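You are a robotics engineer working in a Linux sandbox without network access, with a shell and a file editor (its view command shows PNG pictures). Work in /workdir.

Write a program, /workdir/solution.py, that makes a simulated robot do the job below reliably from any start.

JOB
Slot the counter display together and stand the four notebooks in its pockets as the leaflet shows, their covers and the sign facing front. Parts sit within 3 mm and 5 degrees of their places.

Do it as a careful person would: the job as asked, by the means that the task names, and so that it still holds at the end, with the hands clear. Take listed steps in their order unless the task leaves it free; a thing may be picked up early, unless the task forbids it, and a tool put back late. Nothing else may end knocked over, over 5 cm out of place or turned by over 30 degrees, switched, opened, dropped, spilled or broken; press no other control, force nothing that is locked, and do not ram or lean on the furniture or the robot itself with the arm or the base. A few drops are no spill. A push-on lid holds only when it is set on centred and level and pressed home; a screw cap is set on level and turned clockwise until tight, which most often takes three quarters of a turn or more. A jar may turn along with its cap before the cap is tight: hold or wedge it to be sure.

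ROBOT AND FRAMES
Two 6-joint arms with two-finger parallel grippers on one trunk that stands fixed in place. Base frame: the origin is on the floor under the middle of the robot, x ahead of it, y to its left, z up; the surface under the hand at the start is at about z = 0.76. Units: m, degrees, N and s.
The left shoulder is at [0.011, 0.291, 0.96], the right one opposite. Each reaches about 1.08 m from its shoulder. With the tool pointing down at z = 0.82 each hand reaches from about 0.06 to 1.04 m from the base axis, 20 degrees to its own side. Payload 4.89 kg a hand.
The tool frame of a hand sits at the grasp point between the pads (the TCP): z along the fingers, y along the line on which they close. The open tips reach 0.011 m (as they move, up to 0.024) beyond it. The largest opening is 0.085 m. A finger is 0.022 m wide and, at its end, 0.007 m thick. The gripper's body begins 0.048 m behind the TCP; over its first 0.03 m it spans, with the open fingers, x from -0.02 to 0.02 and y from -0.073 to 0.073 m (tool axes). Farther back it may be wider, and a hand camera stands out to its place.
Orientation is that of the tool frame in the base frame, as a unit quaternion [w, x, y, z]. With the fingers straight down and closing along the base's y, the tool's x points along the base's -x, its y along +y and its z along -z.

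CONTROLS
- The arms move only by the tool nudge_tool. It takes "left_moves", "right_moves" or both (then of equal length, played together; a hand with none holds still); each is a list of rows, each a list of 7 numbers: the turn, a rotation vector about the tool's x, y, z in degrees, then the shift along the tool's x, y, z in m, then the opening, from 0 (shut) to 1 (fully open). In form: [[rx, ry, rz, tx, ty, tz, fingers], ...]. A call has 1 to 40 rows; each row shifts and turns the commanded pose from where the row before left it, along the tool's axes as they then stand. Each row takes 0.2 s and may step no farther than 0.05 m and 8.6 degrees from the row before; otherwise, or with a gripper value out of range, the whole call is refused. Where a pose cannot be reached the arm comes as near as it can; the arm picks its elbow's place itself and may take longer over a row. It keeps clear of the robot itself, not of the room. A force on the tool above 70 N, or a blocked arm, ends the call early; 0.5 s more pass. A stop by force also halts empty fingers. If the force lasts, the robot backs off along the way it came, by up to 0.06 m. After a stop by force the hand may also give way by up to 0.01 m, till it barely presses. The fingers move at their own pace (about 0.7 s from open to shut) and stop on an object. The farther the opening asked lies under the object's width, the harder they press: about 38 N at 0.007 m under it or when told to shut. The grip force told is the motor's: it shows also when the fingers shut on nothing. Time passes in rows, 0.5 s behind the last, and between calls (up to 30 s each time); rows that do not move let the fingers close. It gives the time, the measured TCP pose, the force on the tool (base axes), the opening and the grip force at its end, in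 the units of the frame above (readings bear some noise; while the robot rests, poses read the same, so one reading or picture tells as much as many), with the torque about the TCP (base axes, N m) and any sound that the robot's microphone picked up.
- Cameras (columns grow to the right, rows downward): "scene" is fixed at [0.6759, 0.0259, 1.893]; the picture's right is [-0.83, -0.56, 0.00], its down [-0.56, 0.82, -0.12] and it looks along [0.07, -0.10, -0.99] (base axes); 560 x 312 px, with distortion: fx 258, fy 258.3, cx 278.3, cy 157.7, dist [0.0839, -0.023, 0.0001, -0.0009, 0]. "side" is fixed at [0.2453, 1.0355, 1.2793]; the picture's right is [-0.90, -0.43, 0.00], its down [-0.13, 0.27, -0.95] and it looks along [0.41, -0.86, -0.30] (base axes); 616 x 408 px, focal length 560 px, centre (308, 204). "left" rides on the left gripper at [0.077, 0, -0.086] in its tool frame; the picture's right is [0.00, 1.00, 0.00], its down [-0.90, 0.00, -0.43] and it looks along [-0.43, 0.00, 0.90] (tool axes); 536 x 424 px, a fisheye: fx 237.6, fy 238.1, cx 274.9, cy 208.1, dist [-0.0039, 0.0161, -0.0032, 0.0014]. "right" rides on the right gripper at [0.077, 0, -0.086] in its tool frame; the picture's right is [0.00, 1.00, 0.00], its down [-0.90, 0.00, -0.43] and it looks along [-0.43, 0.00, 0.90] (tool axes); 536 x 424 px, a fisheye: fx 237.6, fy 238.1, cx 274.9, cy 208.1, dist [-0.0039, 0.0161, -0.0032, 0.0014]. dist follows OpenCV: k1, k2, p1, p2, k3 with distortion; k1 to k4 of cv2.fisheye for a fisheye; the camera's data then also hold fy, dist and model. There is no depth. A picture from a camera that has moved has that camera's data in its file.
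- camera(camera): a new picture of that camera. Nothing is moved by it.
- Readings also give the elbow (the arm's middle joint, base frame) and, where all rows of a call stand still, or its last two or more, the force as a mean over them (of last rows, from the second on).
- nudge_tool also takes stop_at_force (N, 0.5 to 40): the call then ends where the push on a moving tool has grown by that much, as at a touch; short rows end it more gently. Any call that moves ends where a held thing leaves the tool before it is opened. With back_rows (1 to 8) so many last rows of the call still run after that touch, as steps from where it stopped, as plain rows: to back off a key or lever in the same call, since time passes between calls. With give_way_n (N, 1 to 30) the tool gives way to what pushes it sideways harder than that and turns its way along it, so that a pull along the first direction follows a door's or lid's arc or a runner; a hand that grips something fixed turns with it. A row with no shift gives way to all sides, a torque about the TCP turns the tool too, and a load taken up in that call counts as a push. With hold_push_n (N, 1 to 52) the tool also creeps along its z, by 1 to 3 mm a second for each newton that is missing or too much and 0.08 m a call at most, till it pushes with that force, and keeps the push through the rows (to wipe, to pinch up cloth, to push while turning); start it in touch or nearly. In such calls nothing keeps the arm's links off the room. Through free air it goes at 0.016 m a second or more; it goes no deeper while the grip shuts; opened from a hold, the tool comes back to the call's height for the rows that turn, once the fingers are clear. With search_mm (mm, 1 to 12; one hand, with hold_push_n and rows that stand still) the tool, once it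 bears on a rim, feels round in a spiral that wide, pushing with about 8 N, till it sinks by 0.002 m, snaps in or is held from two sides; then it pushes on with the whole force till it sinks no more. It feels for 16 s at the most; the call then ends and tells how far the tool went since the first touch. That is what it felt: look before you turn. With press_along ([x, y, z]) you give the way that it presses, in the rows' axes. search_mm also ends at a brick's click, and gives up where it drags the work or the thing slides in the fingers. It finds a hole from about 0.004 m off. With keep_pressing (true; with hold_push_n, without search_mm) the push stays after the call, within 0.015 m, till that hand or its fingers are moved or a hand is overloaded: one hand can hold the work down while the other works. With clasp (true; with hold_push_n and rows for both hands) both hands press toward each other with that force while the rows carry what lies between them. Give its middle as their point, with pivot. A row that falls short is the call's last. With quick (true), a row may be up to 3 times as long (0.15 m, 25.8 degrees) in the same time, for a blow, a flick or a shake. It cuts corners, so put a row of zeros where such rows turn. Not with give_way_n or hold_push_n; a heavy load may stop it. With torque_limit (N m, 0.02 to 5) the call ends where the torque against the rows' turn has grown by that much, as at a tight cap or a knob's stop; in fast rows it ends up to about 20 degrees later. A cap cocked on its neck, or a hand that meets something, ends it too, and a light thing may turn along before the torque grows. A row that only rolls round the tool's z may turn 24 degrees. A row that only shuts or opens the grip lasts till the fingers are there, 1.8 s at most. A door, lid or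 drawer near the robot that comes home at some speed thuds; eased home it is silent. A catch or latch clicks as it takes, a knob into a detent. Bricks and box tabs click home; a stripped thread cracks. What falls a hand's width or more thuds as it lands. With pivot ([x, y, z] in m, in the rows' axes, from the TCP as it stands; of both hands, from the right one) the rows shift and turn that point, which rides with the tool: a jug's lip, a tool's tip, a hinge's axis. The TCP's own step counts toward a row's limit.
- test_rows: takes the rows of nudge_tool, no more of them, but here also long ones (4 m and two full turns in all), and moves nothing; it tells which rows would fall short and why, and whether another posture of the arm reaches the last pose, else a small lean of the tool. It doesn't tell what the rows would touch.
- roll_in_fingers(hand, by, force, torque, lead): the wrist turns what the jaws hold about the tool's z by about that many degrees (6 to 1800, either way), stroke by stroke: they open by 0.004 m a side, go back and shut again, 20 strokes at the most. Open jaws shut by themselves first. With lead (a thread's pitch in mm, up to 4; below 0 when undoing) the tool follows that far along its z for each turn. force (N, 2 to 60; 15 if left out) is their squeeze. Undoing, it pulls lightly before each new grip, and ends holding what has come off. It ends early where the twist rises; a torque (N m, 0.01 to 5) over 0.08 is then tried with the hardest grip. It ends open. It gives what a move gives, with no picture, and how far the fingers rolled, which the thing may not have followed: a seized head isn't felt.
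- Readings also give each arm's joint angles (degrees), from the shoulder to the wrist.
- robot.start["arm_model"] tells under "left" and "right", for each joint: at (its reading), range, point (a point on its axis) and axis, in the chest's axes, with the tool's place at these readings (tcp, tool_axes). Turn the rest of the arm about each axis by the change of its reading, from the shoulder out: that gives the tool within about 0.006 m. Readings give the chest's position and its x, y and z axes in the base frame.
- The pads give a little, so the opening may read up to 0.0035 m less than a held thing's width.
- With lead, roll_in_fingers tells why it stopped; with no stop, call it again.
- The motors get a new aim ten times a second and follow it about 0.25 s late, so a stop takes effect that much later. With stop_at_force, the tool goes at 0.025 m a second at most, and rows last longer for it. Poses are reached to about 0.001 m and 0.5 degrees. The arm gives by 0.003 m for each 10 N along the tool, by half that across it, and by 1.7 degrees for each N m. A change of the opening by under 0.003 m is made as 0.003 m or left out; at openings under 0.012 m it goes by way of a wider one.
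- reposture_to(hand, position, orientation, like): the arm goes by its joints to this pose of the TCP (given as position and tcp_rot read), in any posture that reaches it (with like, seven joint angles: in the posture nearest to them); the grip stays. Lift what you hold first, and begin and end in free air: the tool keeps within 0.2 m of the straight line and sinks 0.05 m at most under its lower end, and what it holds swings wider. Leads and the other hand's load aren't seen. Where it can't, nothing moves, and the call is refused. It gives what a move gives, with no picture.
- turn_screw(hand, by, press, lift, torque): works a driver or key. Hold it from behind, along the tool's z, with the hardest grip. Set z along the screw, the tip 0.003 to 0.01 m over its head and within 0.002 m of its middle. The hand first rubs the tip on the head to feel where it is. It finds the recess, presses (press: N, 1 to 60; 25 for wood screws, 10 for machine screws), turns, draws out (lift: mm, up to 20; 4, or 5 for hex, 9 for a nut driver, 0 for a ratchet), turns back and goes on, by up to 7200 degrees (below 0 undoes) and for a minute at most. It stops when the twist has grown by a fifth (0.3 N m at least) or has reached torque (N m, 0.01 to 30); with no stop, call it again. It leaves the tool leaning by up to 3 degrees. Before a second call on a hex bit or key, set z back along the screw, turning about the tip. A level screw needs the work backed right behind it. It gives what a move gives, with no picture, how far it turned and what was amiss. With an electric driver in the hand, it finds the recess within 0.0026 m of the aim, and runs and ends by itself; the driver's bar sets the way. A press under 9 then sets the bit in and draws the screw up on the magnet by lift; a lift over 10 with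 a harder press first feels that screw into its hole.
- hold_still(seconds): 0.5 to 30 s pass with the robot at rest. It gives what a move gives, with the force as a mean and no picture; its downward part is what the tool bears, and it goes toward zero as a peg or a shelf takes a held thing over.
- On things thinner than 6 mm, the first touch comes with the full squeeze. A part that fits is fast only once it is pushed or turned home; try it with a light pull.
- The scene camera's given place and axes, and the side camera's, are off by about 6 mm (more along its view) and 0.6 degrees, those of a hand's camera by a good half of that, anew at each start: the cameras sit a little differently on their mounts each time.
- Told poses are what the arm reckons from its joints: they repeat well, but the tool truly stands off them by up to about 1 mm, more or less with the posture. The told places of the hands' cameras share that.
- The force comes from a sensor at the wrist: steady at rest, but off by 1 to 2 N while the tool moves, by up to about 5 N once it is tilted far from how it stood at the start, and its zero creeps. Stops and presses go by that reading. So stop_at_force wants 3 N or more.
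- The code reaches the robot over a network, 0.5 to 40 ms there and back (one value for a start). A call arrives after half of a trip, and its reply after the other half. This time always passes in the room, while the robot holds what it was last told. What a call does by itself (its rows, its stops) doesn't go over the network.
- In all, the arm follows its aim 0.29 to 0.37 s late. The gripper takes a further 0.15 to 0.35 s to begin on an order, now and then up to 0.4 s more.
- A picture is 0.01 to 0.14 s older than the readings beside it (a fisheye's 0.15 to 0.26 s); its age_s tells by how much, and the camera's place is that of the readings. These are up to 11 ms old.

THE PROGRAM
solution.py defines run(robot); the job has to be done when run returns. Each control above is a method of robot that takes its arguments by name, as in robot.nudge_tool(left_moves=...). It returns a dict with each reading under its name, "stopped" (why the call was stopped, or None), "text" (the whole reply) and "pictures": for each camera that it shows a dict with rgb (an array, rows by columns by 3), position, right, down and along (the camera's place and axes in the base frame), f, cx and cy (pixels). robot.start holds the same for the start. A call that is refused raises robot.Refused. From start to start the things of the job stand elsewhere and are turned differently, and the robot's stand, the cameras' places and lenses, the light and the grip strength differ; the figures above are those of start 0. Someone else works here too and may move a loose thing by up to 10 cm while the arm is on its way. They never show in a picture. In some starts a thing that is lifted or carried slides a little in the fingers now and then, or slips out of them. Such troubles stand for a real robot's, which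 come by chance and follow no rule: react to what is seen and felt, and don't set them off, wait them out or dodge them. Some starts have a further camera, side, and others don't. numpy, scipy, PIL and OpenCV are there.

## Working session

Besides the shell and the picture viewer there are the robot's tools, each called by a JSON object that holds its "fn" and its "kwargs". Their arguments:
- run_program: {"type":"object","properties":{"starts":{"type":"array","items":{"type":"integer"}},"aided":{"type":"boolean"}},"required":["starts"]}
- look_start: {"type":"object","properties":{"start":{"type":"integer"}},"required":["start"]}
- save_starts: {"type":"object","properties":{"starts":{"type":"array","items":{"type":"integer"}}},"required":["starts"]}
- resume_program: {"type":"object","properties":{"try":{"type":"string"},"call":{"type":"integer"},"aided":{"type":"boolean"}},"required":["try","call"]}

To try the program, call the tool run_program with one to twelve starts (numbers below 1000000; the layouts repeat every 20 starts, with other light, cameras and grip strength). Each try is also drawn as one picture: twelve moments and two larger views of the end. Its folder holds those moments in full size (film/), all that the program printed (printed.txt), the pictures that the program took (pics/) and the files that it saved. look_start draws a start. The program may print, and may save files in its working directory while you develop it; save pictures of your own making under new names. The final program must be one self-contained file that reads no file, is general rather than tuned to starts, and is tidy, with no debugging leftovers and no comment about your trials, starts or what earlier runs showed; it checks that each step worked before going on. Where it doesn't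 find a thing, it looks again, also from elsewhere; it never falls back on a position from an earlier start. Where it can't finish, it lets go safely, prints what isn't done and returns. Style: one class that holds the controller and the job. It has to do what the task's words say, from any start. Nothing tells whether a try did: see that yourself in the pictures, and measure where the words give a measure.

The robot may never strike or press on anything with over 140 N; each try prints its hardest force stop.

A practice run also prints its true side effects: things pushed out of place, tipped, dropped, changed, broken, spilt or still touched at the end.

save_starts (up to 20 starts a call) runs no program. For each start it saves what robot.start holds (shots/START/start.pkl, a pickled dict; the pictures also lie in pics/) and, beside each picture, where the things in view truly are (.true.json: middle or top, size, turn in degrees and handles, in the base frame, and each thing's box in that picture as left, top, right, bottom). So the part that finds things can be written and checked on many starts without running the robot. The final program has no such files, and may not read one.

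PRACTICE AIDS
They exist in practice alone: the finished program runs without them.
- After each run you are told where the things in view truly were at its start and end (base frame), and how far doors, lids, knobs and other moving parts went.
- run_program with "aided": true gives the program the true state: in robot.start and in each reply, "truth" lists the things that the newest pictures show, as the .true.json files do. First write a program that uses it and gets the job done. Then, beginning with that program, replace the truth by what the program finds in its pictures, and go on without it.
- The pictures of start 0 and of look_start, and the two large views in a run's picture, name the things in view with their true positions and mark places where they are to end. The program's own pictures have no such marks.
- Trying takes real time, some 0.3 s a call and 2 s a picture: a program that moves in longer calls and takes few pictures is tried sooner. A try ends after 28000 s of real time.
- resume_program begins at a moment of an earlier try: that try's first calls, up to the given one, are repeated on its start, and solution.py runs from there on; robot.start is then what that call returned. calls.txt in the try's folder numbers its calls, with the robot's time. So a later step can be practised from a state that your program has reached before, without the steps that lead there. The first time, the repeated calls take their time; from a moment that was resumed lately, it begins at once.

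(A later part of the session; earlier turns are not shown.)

```bash
cd /workdir && sed -n 330,879p src/e_job.py | tail -260
```

```text
            yield spot, 4 * MM, 8 * np.linalg.norm(spot - centre)
        normals = part.shape.skin[:, 1] @ part.pose[:3, :3].T
        behind = (skin + 0.018 * unit(normals * (1, 1, 0)) - 8 * MM * UP)[normals @ heading < -0.75]
        behind[:, 2] = np.maximum(behind[:, 2], self.table)
        behind = behind[body_clearance(np.insert(behind + 4 * MM * UP, 3, 0.013, 1)[:, None], part) > 0]
        for spot in behind[::1 + len(behind) // 12]:
            yield spot, -MM, 0.5 + 15 * abs((spot - centre) @ np.cross(UP, heading))

    def untried_spots(self, part, heading):
        """The finger spots, but for those of a kind that has already failed to move the part that way."""
        failed = [plan.press for pose, plan in self.drags
                  if apart(pose, part.pose)[0] < 0.015 and unit(plan.step) @ heading > 0.85]
        return ((spot, press, cost) for spot, press, cost in self.finger_spots(part, heading) if press not in failed)

    def plan_drag(self, part, step, spots, slants=(0, 15, 30)):
        """A hand and a tool pose whose shut fingers can move a part by a step from one of the spots; or None."""
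        tools = [turn("y", -lean) @ turn("x", tilt) @ turn("z", yaw) @ DOWN @ shift(z=-finger_tip(0))
                 for lean, tilt, yaw in lattice(slants, (0, -20, 20), around(90, 45))]
        tools = [shift(z=-carry(tool, TIP_CORNERS)[:, 2].min()) @ tool for tool in tools]
        best = Record(cost=np.inf)
        for spot, press, cost in spots:
            line = np.linspace(spot, spot + step, 8)
            tips = np.insert(line + 9 * MM * UP, 3, 9 * MM, 1)
            if min(body_clearance(tips, body) for body in self.besides(part)) < 4 * MM:
                continue
            for tool, hand in product(tools, HANDS):
                total = cost + np.arccos(-tool[2, 2])
                if total < best.cost:
                    total += self.strain(hand, np.array([frame(point) @ tool for point in line]), part)
                if total < best.cost:
                    best = Record(cost=total, hand=hand, start=frame(spot) @ tool, step=step, press=press)
        return best if best.cost < np.inf else None

    def plan_slide(self, part, seat):
        """A drag toward where a lying part can be taken up, else to where it has more room; or None."""
        escapes = list(islice(self.escapes(part), 24)) if abs(part.pose[2, 1]) > 0.25 else []
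        steps = chain((escape.first for escape in escapes if self.can_take(part, seat, escape.whole)),
                      (escape.first for escape in escapes if escape.merit > 5 * MM))
        plans = (self.plan_drag(part, step, self.untried_spots(part, unit(step))) for step in steps)
        return next(filter(None, plans), None)

    def drag(self, plan):
        """Move a part with the finger tips by the planned shift; they leave it slowly, so as not to flick it."""
        hand = plan.hand
        self.park(OTHER[hand])
        self.touch_down(hand, plan.start, 0.0)
        way = [frame(share * plan.step - plan.press * UP) @ self.aim[hand]
               for share in np.clip(np.linspace(-0.1, 1.1, 36), 0, 1)]
        self.send({hand: way}, stop_at_force=25 if plan.press > 0 else 6)
        for rise, step in ((plan.press + 2 * MM, 0.25 * MM), (0.04, 0.005)):
            self.line(hand, shift(z=rise) @ self.aim[hand], step)

    def rests_in(self, part, seat):
        """Whether a part is in its place in a seat or, in a snug one, only needs pressing home."""
        place = seat.on.pose @ seat.pose
        distance, angle = apart(place @ part.middle, part.pose @ part.middle)
        if seat is part.home and not seat.corners:
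            return distance < 2.8 * MM and angle < 4.5 and abs(place[:3, 1] @ part.pose[:3, 2]) < 1.35 * DEG
        limits = (2.5 * MM, 4 * MM, seat.mouth - 8 * MM) if seat.corners else (2.5 * MM, 3 * MM, 3 * MM)
        return np.all(self.offset(part, seat) < limits) and angle < 4

    def draw_out(self, hand, seat):
        """Lift a part that was taken up; one that brings more than its weight along from a seat is fast in it."""
        hold, start = self.held[hand], self.aim[hand]
        near = [place for place in (seat, hold.part.seat) if self.offset(hold.part, place)[:2].max() < 0.02]
        self.lift(hand, 0.02, stop_at_force=8)
        if near and (hold.unloaded - self.force(hand))[2] > HEAVIEST_PART:
            self.line(hand, start, 0.002, stop_at_force=8)
            self.set_right(hand, near[0])
            self.release(hand, near[0])
        else:
            self.lift(hand, LIFT - 0.02, stop_at_force=8)

    def retrieve(self, part, seat):
        """Find a stray part and take it up, unless it rests in the seat or where it came from."""
        for _ in range(5):
            self.trace(part)
            for place in (seat, part.seat):
                if self.rests_in(part, place):
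                    part.on, part.seat = place.on, place
                    return
            plan = self.plan_grasp(part, seat)
            if not plan.hand:
                plan = self.choose_grasp(part, part.edges, [(part.pose, LIFT)])
            if plan.hand:
                self.park(OTHER[plan.hand])
                self.take(part, plan)
            elif plan := self.plan_tipping(part, seat):
                self.tip_up(part, plan)
            elif plan := self.plan_slide(part, seat):
                self.drags.append((part.pose, plan))
                self.drag(plan)
                part.pose = frame(plan.step) @ part.pose
                continue
            else:
                break
            return self.draw_out(plan.hand, seat)
        raise NoWay(f"the {part.name} cannot be taken up")

    def meeting(self, part, hold, giver, grasp):
        """A pose of a held part in free air at which the other hand reaches a grasp; or None."""
        taker, angles = OTHER[giver], lattice(around(150, 30), around(90, 22.5), around(90, 22.5))
        tools = to_pose(np.c_[0 * angles, Rotation.from_euler("ZYX", angles, degrees=True).as_rotvec()]) @ DOWN
        poses = tools @ inverse(grasp)
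        poses[:, :3, 3] += carry(self.base.pose, (-0.2, 0, 0.24)) - (poses @ part.middle)[:, :3, 3]
        costs = 0
        for hand, held in ((giver, inverse(hold.pose)), (taker, grasp)):
            joints, ease = solve_joints(self.arms[hand], poses @ held)
            costs = costs + np.where(ease > 20, np.maximum(0, 45 - ease) / 25 + 0.03 * joints[:, 5] ** 2, np.inf)
            costs += (poses @ held)[:, 2, 2] + np.maximum(0, SIDE[hand] * (poses @ held)[:, 1, 2])
        for index in np.argsort(costs)[:min(12, np.isfinite(costs).sum())]:
            giving, taking = (self.sweep(part, poses[index], held, 0)[[0, 2, 3]]
                              for held in (inverse(hold.pose), grasp))
            ways = {giver: giving[[0, 0, 0, 1, 2]], taker: taking[[2, 1, 0, 0, 0]]}
            gaps = {giver: round(min(FULL_GAP, hold.width + LEAST_ROOM), 3), taker: part.faces.opening}
            if self.arms_apart(ways, gaps, part) > 4 * MM:
                return poses[index]
        return None

    def plan_hand_over(self, giver, seat):
        """A grasp for the other hand that serves in the seat; else one that leaves the part's top free."""
        hold, place = self.held[giver], seat.on.pose @ seat.pose
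        part = hold.part
        beside = placed(inverse(hold.pose), gripper_balls(round(min(FULL_GAP, hold.width + LEAST_ROOM), 3)))

        def fits(_, grasp):
            return self.meeting(part, hold, giver, grasp) is not None

        for final, pose in ((True, place), (False, shift(-0.2, 0, 0.35) @ place @ turn("y", 180))):
            plan = self.choose_grasp(part, part.faces, [(pose, seat.hover)], [OTHER[giver]], beside, fits)
            if plan.hand:
                plan.final, plan.meeting = final, self.meeting(part, hold, giver, plan.grasp)
                return plan
        raise NoWay(f"the {part.name} cannot be passed on")

    def hand_over(self, giver, seat):
        """Pass the held part to the other hand."""
        hold, plan = self.held[giver], self.plan_hand_over(giver, seat)
        part, tool = hold.part, plan.meeting @ plan.grasp
        self.park(plan.hand)
        self.travel(giver, plan.meeting @ inverse(hold.pose))

        def cost(tools, outward, distances):
            return turned(tools, tool) + 4 * np.abs(distances - 0.25) - 3 * np.abs(outward @ part.pose[:3, 1])

        middle, part.play = (part.pose @ part.middle)[:3, 3], FREE_PLAY
        self.go_to_first(plan.hand, self.viewpoints(plan.hand, middle, cost, self.robot_balls(giver)))
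        views = [self.look(plan.hand), self.look(giver)]
        if not self.sight(views, part):
            self.poor_views.append(views[0])
            raise RuntimeError(f"the {part.name} does not show in the fingers")
        hold.pose = inverse(self.tool(giver)) @ part.pose
        self.take(part, plan)
        self.let_go(giver)
        self.park(giver)

    # ------------------------------------------------------------ the job

    def move(self, part, seat):
        """Take a part to a seat, from where the last attempt left it, and check that it stands there."""
        if not part.on and not self.holding():
            self.retrieve(part, seat)
        if part.on and part.seat is not seat:
            self.pick(part, seat)
        for _ in range(3):
            if self.holding() and not self.held[self.holding()].final:
                self.hand_over(self.holding(), seat)
        hand = self.holding() or "right"
        if self.held[hand]:
            self.insert(hand, seat)
            self.release(hand, seat)
            if not seat.corners and self.seated([self.look(hand), self.look(OTHER[hand])], part):
                return
        self.park(OTHER[hand])
        sits = not seat.corners or self.press_home(part, hand)
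        if sits and len(seat.corners) < 2:
            sits = not self.stand_up(hand, [part])
        if not sits:
            part.on = None
            raise RuntimeError(f"the {part.name} does not sit right")

    def persist(self, step, *arguments):
        """Carry out a step, with further attempts if it fails."""
        self.poor_views, self.drags = [], []
        for attempts_left in range(ATTEMPTS)[::-1]:
            try:
                return step(*arguments)
            except self.troubles as trouble:
                if not attempts_left:
                    raise
                print(f"{trouble}; trying again")

    def prepare(self):
        """Find all things; till the leaflet is found, the room close behind the base is kept clear."""
        overviews = self.survey()
        self.leaflet.pose = self.base.pose @ shift(0.12)
        self.bodies.append(self.leaflet)
        left, right = (self.persist(self.calibrate, hand) for hand in HANDS)
        for rack in self.racks:
            self.locate(overviews, rack)
        self.find(overviews + left[1:3] + right[1:3], self.leaflet, carry(self.base.pose, (0.2, 0, 0)))
        self.locate(left + right, self.leaflet)

    def press_again(self, panel):
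        panel.done = self.press_home(panel)
        if not panel.done:
            self.seek("right", self.base)
            raise RuntimeError(f"the {panel.name} does not sit right")

    def settle(self):
        """Press the panels home once more, since each that goes in may lift the others, and see
        that the notebooks still stand upright in their pockets."""
        for panel in self.panels[::-1]:
            self.persist(self.press_again, panel)
        for notebook in self.persist(self.stand_up, "right", self.notebooks):
            notebook.done = False

    def build(self):
        self.prepare()
        for part in self.parts:
            if part.done:
                continue
            detour = self.plan_detour(part)
            if detour.mover:
                self.persist(self.move, detour.mover, detour.seat)
            self.persist(self.move, part, part.home)
            part.done = True
        self.settle()

    def put_down(self, hand):
        """Set the held part back where it came from, else on whatever is under it."""
        part = self.held[hand].part
        try:
            self.insert(hand, part.seat)
        except self.troubles:
            self.line(hand, shift(z=self.table - part.pose[2, 3]) @ self.aim[hand], 0.003, stop_at_force=4)
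        if self.held[hand]:
            self.release(hand, part.seat)

    def withdraw(self):
        for hand in sorted(HANDS, key=lambda hand: not self.held[hand]):
            try:
                if self.held[hand]:
                    self.put_down(hand)
                self.park(hand)
            except self.troubles as trouble:
                print(trouble)

    def work(self):
        try:
            self.build()
        except self.troubles as trouble:
            print(f"Giving up: {trouble}.")
        self.withdraw()
        undone = [part.name for part in self.parts if not part.done]
        print("Not in place: " + ", ".join(undone) if undone else "The display is complete.")


def run(robot):
    DisplayBuilder(robot).work()
```

```bash
cd /workdir && python3 -c "
from PIL import Image
a=Image.open('runs/090_start216/pics/006_left.png');b=Image.open('runs/090_start216/pics/007_right.png')
w=Image.new('RGB',(a.width*2,a.height));w.paste(a,(0,0));w.paste(b,(a.width,0));w=w.resize((int(w.width*1.4),int(w.height*1.4)));w.save('/tmp/v.png')"; cat build.py; cat dl.py; ls *.py *.sh
```

```text
import sys,glob,pickle,os
core=''.join(open(f).read() for f in sorted(glob.glob('/workdir/src/[a-y]_*.py')))
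if len(sys.argv)>1 and sys.argv[1]=='final': out=core
else:
    out=core+open('/workdir/src/z_dbg.py').read()
    if len(sys.argv)>1 and sys.argv[1]=='resume':
        run=os.path.basename(sorted(glob.glob('/workdir/runs/%s*'%sys.argv[2]))[-1])
        out+='\n\ndef run(robot):\n    J = resumed(robot, %r, %r)\n    J.prepare = lambda: None\n    guarded(J)\n'%(run,'state_%03d.pkl'%int(sys.argv[3]))
        print(run)
    elif len(sys.argv)>1: out+='\n\n'+open(sys.argv[1]).read()
compile(out,'solution.py','exec'); open('/workdir/solution.py','w').write(out); print(len(out.splitlines()),'lines')
import sys, pickle, glob, numpy as np, cv2, importlib.util
spec = importlib.util.spec_from_file_location('sol', '/workdir/solution.py'); S = importlib.util.module_from_spec(spec); spec.loader.exec_module(S)
def load(prefix, state='state_end.pkl'):
    run = sorted(glob.glob('/workdir/runs/%s' % prefix) or glob.glob('/workdir/runs/%s*' % prefix))[-1]
    class R: pass
    r = R(); r.start = pickle.load(open(run + '/start.pkl', 'rb')); r.Refused = KeyError; r.n = r.t = 0; r.truth = None
    J = S.Debug(r); J.run_dir = run
    d = pickle.load(open(run + '/' + state, 'rb'))
    S.load_state(J, d.get('before', d))
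    return J, d
def view(J, index):
    d = pickle.load(open('%s/view_%03d.pkl' % (J.run_dir, index), 'rb'))
    lens = dict(d['lens'], rgb=cv2.imdecode(d['lens']['rgb'], 1))
    v = S.make_view(lens, J.mounts[d['hand']], d['balls']); v.truth = d['truth']; v.index = index
    return v
bench.py
build.py
cal0.py
devlib.py
dl.py
e1.py
e10.py
e11.py
e12.py
e13.py
e14.py
e15.py
e16.py
e2.py
e3.py
e4.py
e5.py
e6.py
e7.py
e8.py
e9.py
ed.py
fit0.py
kin0.py
lg.sh
lib0.py
recheck.py
rect0.py
replay.py
show.py
solution.py
t_c3.py
t_cal.py
t_cand.py
t_cand2.py
t_col.py
t_col2.py
t_cream.py
t_dbg1.py
t_face2.py
t_faces.py
t_find.py
t_flip.py
t_h2.py
t_h3.py
t_h4.py
t_h5.py
t_h6.py
t_hall.py
t_hall2.py
t_hf.py
t_ho.py
t_hold.py
t_hunt.py
t_hunt2.py
t_ik.py
t_leaf.py
t_leaf2.py
t_lean.py
t_mc.py
t_mem.py
t_mend.py
t_nb.py
t_nbs.py
t_np.py
t_p2.py
t_p3.py
t_p4.py
t_plan.py
t_pr.py
t_press.py
t_push.py
t_ref.py
t_resc.py
t_seat.py
t_seat2.py
t_show.py
t_show2.py
t_side.py
t_sight.py
t_slide.py
t_stats.py
t_tipmap.py
t_tipwhy.py
t_top.py
t_tp.py
t_tr.py
t_v.py
t_warm.py
t_way.py
t_zoom.py
track.py
vis0.py
x1.py
x2.py
x20.py
x21.py
x22.py
x23.py
x24.py
x25.py
x26.py
x27.py
x27a.py
x3.py
x30.py
x31.py
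x4.py
x40.py
x41.py
x42.py
x43.py
x44.py
x50.py
x60.py
x70.py
x71.py
x72.py
zoom.py
```

View /tmp/v.png

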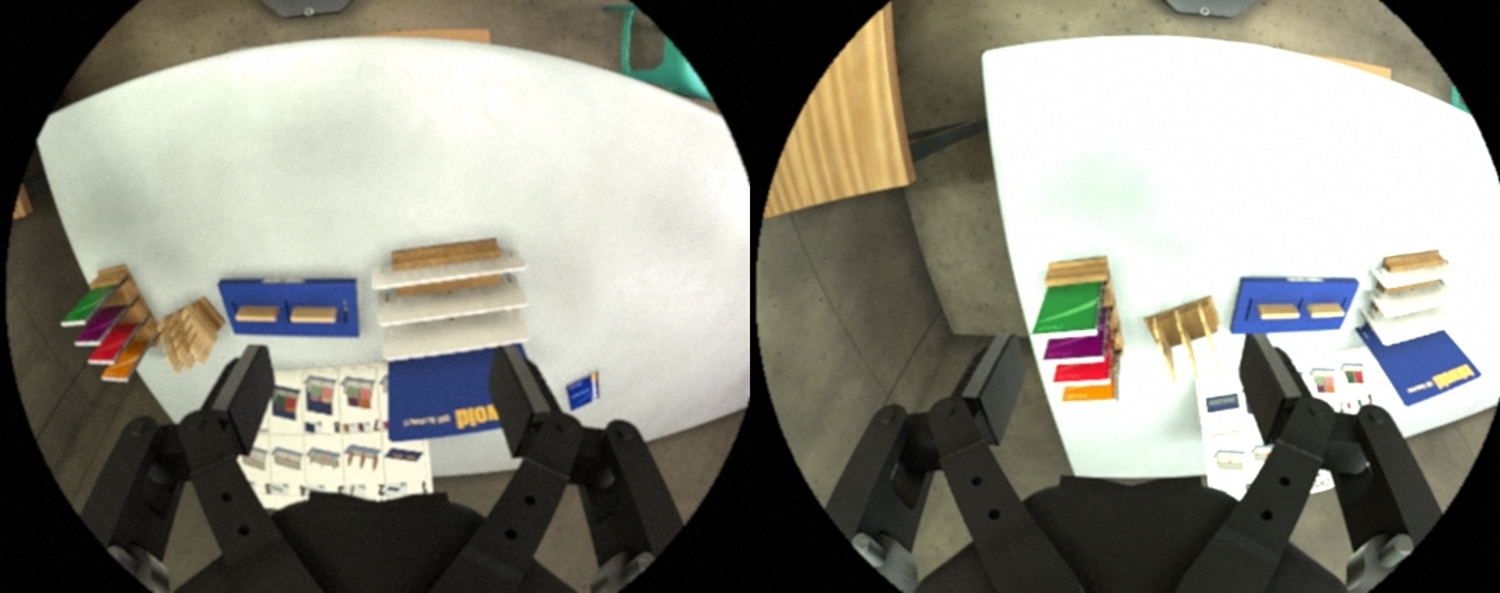

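```bash
cd /workdir && cp -r src src_090 && cat t_find.py; cat src/z_dbg.py | head -150; cat runs/090_start216/pics/007_right.json; ls shots | head -50 | tr '\n' ' '
```

```text
exec(open('replay.py').read().split("if __name__")[0])
run='005'; J=builder(run); R=true_racks(9); ims=[]
for vs in ((1,2),(3,4),(5,6)):
    J.bodies=[]; V=[get_view(J,run,i) for i in vs]
    for b in [J.base]+J.racks:
        J.bodies+=family(b,J.parts); t=time.time(); s=J.find(V,b)
        print(vs,b.name,'%.2f'%s,agreement(V,family(b,J.bodies),J.bodies,np.eye(4)[None])[:,0],mmdeg(inverse(R[b.name])@b.pose),'%.1fs'%(time.time()-t))
    ims+=[overlay(v,J,1.3) for v in V]
cv2.imwrite('v/o.png',mosaic(ims,2))


# ================================================================ DEBUG APPENDIX (not in the final program)
import os, pickle, sys, time, traceback
np.set_printoptions(precision=2, suppress=True, linewidth=200)
LOG = []


def all_bodies(J):
    return [J.base] + J.racks + J.parts + [J.leaflet]


def all_seats(J):
    return [s for r in J.racks for s in r.seats] + [p.home for p in J.parts]


def dump_state(J):
    B, S = all_bodies(J), all_seats(J)
    idx = lambda L, x: next((i for i, y in enumerate(L) if y is x), None)
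    return dict(bodies=[dict(pose=b.pose.copy(), on=idx(B, b.on), seat=idx(S, getattr(b, 'seat', None)), done=getattr(b, 'done', None), flat=getattr(b, 'play', None) is FLAT_PLAY) for b in B],
                used=[idx(B, b) for b in J.bodies], table=J.table, aim=dict(J.aim), opening=dict(J.opening),
                held={h: v and dict(vars(v), part=idx(B, v.part)) for h, v in J.held.items()},
                mounts={h: m.pose.copy() for h, m in J.mounts.items()},
                reading={k: v for k, v in J.reading.items() if k not in ('pictures', 'truth')})


def load_state(J, d):
    B, S = all_bodies(J), all_seats(J)
    for b, e in zip(B, d['bodies']):
        b.pose, b.on = e['pose'].copy(), None if e['on'] is None else B[e['on']]
        if e['done'] is not None:
            b.seat, b.done = None if e['seat'] is None else S[e['seat']], e['done']
            b.play = FLAT_PLAY if e.get('flat') else FREE_PLAY
    J.bodies = [B[i] for i in d['used']]
    J.table, J.aim, J.opening, J.reading = d['table'], dict(d['aim']), dict(d['opening']), d['reading']
    J.held = {h: v and Record(**dict(v, part=B[v['part']])) for h, v in d['held'].items()}
    for h in HANDS:
        J.mounts[h].pose = d['mounts'][h].copy()


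def yaw_of(pose):
    return np.degrees(np.arctan2(pose[1, 0], pose[0, 0]))


def mmdeg(pose):
    s = to_step(pose)
    return '%s %s' % (s[:3] / MM, s[3:] / DEG)


class Spy:
    def __init__(self, robot):
        self.robot, self.start, self.Refused, self.n, self.truth, self.t = robot, robot.start, robot.Refused, 0, None, 0
        self.known = {}

    def __getattr__(self, name):
        def call(**k):
            r = getattr(self.robot, name)(**k)
            self.n += 1
            self.t = r.get('time', self.t)
            if r.get('truth'):
                self.truth = r['truth']
                for t in self.truth:
                    if 'holder' in t['name'] or 'base' in t['name']:
                        old = self.known.get(t['name'], t)
                        if np.linalg.norm(np.subtract(t['centre'], old['centre'])) > 0.0035 or abs(t['yaw'] - old['yaw']) > 1.5:
                            LOG.append('[%3d %4.0fs] ### MOVED %s %s %s -> %s %s' % (self.n, self.t, t['name'], old['centre'], old['yaw'], t['centre'], t['yaw']))
                    self.known[t['name']] = t
            return r
        return call


class Debug(DisplayBuilder):
    depth, npic, ncase = 0, 0, 0

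    def log(self, *a):
        line = '[%3d %4.0fs] ' % (self.robot.n, self.robot.t) + ' '.join(map(str, a))
        LOG.append(line)
        if '!!!!' in line or 'LOST' in line or 'Traceback' in line:
            print(line[:330], flush=True)

    def case(self, kind, state, **more):
        if hasattr(self, "run_dir"):
            return
        self.ncase += 1
        pickle.dump(dict(kind=kind, before=state, after=dump_state(self), **more), open('case_%03d_%s.pkl' % (self.ncase, kind), 'wb'))

    def look(self, hand):
        view = super().look(hand)
        self.npic += 1
        view.index = self.npic
        lens = dict(view.lens, rgb=cv2.imencode('.png', view.lens['rgb'])[1])
        pickle.dump(dict(lens=lens, hand=hand, balls=view.balls, truth=self.robot.truth), open('view_%03d.pkl' % self.npic, 'wb'))
        return view

    def send(self, paths, **options):
        r = super().send(paths, **options)
        self.watch(paths)
        for hand, poses in paths.items():
            e = inverse(poses[-1]) @ self.tool(hand)
            d, a = apart(poses[-1], self.tool(hand))
            lines = [l for l in self.reading['text'].split('\n') if l.split(':')[0] not in self.reading and l.strip()]
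            if getattr(self, 'tipping', None) and len(paths) == 2:
                self.log('  arc', hand, self.force(hand), (r or '')[:50], self.tool(hand)[:3, 3] / MM, self.where(self.tipping))
            elif (r and not (options.get('stop_at_force') and 'changed by' in r and (self.held[hand] or not self.opening[hand]))) or (not r and (d > 2.5 * MM or a > 0.8)) or lines:
                self.log('  send', hand, len(poses), {k: v for k, v in options.items() if k != 'press_along'}, 'err', mmdeg(e), 'F', self.force(hand), 'gap %.1f' % (self.gap(hand) / MM), (r or '')[:110], [l[:200] for l in lines if not r or r not in l])
        return r

    def watch(self, paths):
        seen = self.__dict__.setdefault('seen', {})
        for t in self.robot.truth or []:
            if 'display notebook' in t['name']:
                part = next(p for p in self.parts if p.name.split()[0] == t['name'].split()[0])
                old = seen.get(t['name'])
                if old and (np.linalg.norm(np.subtract(t['centre'], old['centre'])) > 0.0025 or abs(t.get('tilt', 0) - old.get('tilt', 0)) > 1.5) and part.on:
                    room = {h: body_clearance(self.robot_balls(h), part, 0.3) / MM for h in HANDS}
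                    self.log('### NUDGED', part.name, old['centre'], old.get('tilt'), '->', t['centre'], t.get('tilt'), list(paths), 'room %.0f %.0f' % tuple(room.values()))
                    old = None
                seen[t['name']] = (old or t) if part.on else None

    def versus(self, body):
        if not self.robot.truth:
            return ''
        key = body.name.replace('rack', 'holder').split()
        c = carry(body.pose, (body.shape.low + body.shape.high) / 2)
        T = [t for t in self.robot.truth if key[-1] in t['name'] and (key[0] in t['name'] or key[-1] == 'cheek') and ('holder' in t['name']) == ('holder' in key)]
        if not T:
            return ''
        t = min(T, key=lambda t: np.linalg.norm(c - t['centre']))
        return 'vs truth %s yaw %.1f tilt %s' % ((c - t['centre']) / MM, (yaw_of(body.pose) - t['yaw'] + 45) % 90 - 45, t.get('tilt'))

    def find(self, views, body, near=None):
        s = dump_state(self)
        r = super().find(views, body, near)
        self.case('find', s, views=[v.index for v in views], body=body.name, near=near)
        self.log('find', body.name, 'score %.2f' % r, body.pose[:3, 3] / MM, '%.1f' % yaw_of(body.pose), self.versus(body), 'case', self.ncase)
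        return r

    def locate(self, views, body):
        s, p = dump_state(self), body.pose
        r = super().locate(views, body)
        self.case('locate', s, views=[v.index for v in views], body=body.name)
        m = family(body, self.bodies)
        self.log('locate', body.name, r, 'agree', agreement(views, m, self.bodies, np.eye(4)[None])[:, 0], 'sup', np.array([b.support for b in m]), 'moved', mmdeg(inverse(p) @ body.pose), self.versus(body), 'case', self.ncase)
        return r

    def calibrate(self, hand):
        s, n = dump_state(self), self.npic
        try:
            return super().calibrate(hand)
        finally:
{"position": [0.4899, -0.2407, 1.2212], "right": [0.001, 1.0, 0.0012], "down": [0.817, -0.0016, 0.5766], "along": [0.5766, 0.0004, -0.817], "f": 237.6, "cx": 274.9, "cy": 208.1, "fy": 238.1, "dist": [-0.0039, 0.0161, -0.0032, 0.0014], "model": "fisheye", "age_s": 0.21}0 1 10 11 12 13 14 15 16 17 18 19 2 3 4 5 6 7 8 9 
```

{"fn": "save_starts", "kwargs": {"starts": [216]}}

```text
shots/216: start.pkl, pics/000_scene.true.json, pics/000_right.true.json, pics/000_left.true.json, pics/000_side.true.json
```

```bash
cd /workdir && python3 build.py >/dev/null; ls runs | wc -l; for d in runs/*; do n=$(ls $d/pics 2>/dev/null | grep -E '^00[5-8]_(left|right).png' | tr '\n' ' '); v=$(ls $d | grep -E 'view_00[12]|start.pkl' | tr '\n' ' '); echo "$d | $n| $v"; done | awk -F'|' '{print $2"|"$3}' | sort | uniq -c; cat shots/216/pics/000_scene.true.json | head -c 1500; sed -n 1,60p src/a_geo.py
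```

```text
216
     10  006_left.png 007_right.png | 
     25  006_left.png 007_right.png | start.pkl view_001.pkl view_002.pkl 
      1  007_left.png 008_right.png | start.pkl view_001.pkl view_002.pkl 
     32  | 
     10  | start.pkl 
      1  | start.pkl view_001.pkl 
    137  | start.pkl view_001.pkl view_002.pkl 
{"time_s": 0.0, "things": [{"name": "plywood cheek", "centre": [0.871, -0.111, 0.816], "size": [0.004, 0.092, 0.096], "yaw": -67.0, "tilt": 0, "foot_top_z": [0.768, 0.864], "box": [297, 156, 307, 186]}, {"name": "plywood cheek", "centre": [0.887, -0.148, 0.816], "size": [0.004, 0.092, 0.096], "yaw": -67.0, "tilt": 0, "foot_top_z": [0.768, 0.864], "box": [308, 160, 318, 190]}, {"name": "plywood cheek", "centre": [0.903, -0.185, 0.816], "size": [0.004, 0.092, 0.096], "yaw": -67.0, "tilt": 0, "foot_top_z": [0.768, 0.864], "box": [317, 163, 329, 193]}, {"name": "low cross panel", "centre": [0.75, 0.339, 0.795], "size": [0.236, 0.004, 0.055], "yaw": -81.0, "tilt": 0, "foot_top_z": [0.768, 0.823], "box": [193, 116, 221, 139]}, {"name": "medium cross panel", "centre": [0.8, 0.347, 0.808], "size": [0.236, 0.004, 0.08], "yaw": -81.0, "tilt": 0, "foot_top_z": [0.768, 0.848], "box": [192, 102, 229, 129]}, {"name": "tall cross panel", "centre": [0.849, 0.355, 0.82], "size": [0.236, 0.004, 0.105], "yaw": -81.0, "tilt": 0, "foot_top_z": [0.768, 0.873], "box": [183, 76, 236, 119]}, {"name": "display sign", "centre": [0.895, 0.363, 0.881], "size": [0.236, 0.004, 0.225], "yaw": -81.0, "tilt": 2, "foot_top_z": [0.768, 0.993], "box": [183, 49, 243, 111]}, {"name": "green display notebook", "centre": [0.781, -0.327, 0.841], "size": [0.094, 0.007, 0.146], "yaw": -83.0, "tilt": 0, "foot_top_z": [0.768, 0.914], "box": [319, 216, 348, 240]}, {"name": "purple display notebook",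 "centre": [0.831, -0.3"""Slot the counter display together and stand the four notebooks in its pockets.

The kit is modelled as extruded outlines. The hand cameras are calibrated on the display's
base; racks and parts are found by their colours and measured by their edges. One hand
sets each part while the other watches, and every step is checked in new pictures.
"""
from functools import lru_cache
from itertools import chain, islice, product
from types import SimpleNamespace as Record

import cv2
import numpy as np
from scipy.sparse.csgraph import dijkstra
from scipy.spatial import KDTree
from scipy.spatial.distance import cdist
from scipy.spatial.transform import Rotation

MM = 0.001
DEG = np.pi / 180
HANDS = ("left", "right")
OTHER = {"left": "right", "right": "left"}
SIDE = {"left": 1, "right": -1}
TABLE = 0.76
FULL_GAP = 0.0853
FINGER_ROOM = 13 * MM
UP = np.array([0.0, 0.0, 1.0])


# ---------------------------------------------------------------- poses

def frame(place=(0, 0, 0), axes=None):
    pose = np.eye(4)
    pose[:3, 3] = place
    if axes is not None:
        pose[:3, :3] = axes
    return pose


def shift(x=0.0, y=0.0, z=0.0):
    return frame((x, y, z))


def turn(axis, degrees):
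    return frame(axes=Rotation.from_euler(axis, degrees, degrees=True).as_matrix())


def inverse(pose):
    return np.linalg.inv(pose)


def carry(pose, points):
    """Points moved by a pose, or by each pose of a stack."""
    if pose.ndim == 3:
        return points @ pose[:, :3, :3].transpose(0, 2, 1) + pose[:, None, :3, 3]
    return np.asarray(points) @ pose[:3, :3].T + pose[:3, 3]


def to_pose(step):
    """Pose (or stack of poses) from shifts followed by rotation vectors."""
    step = np.asarray(step, float)
```

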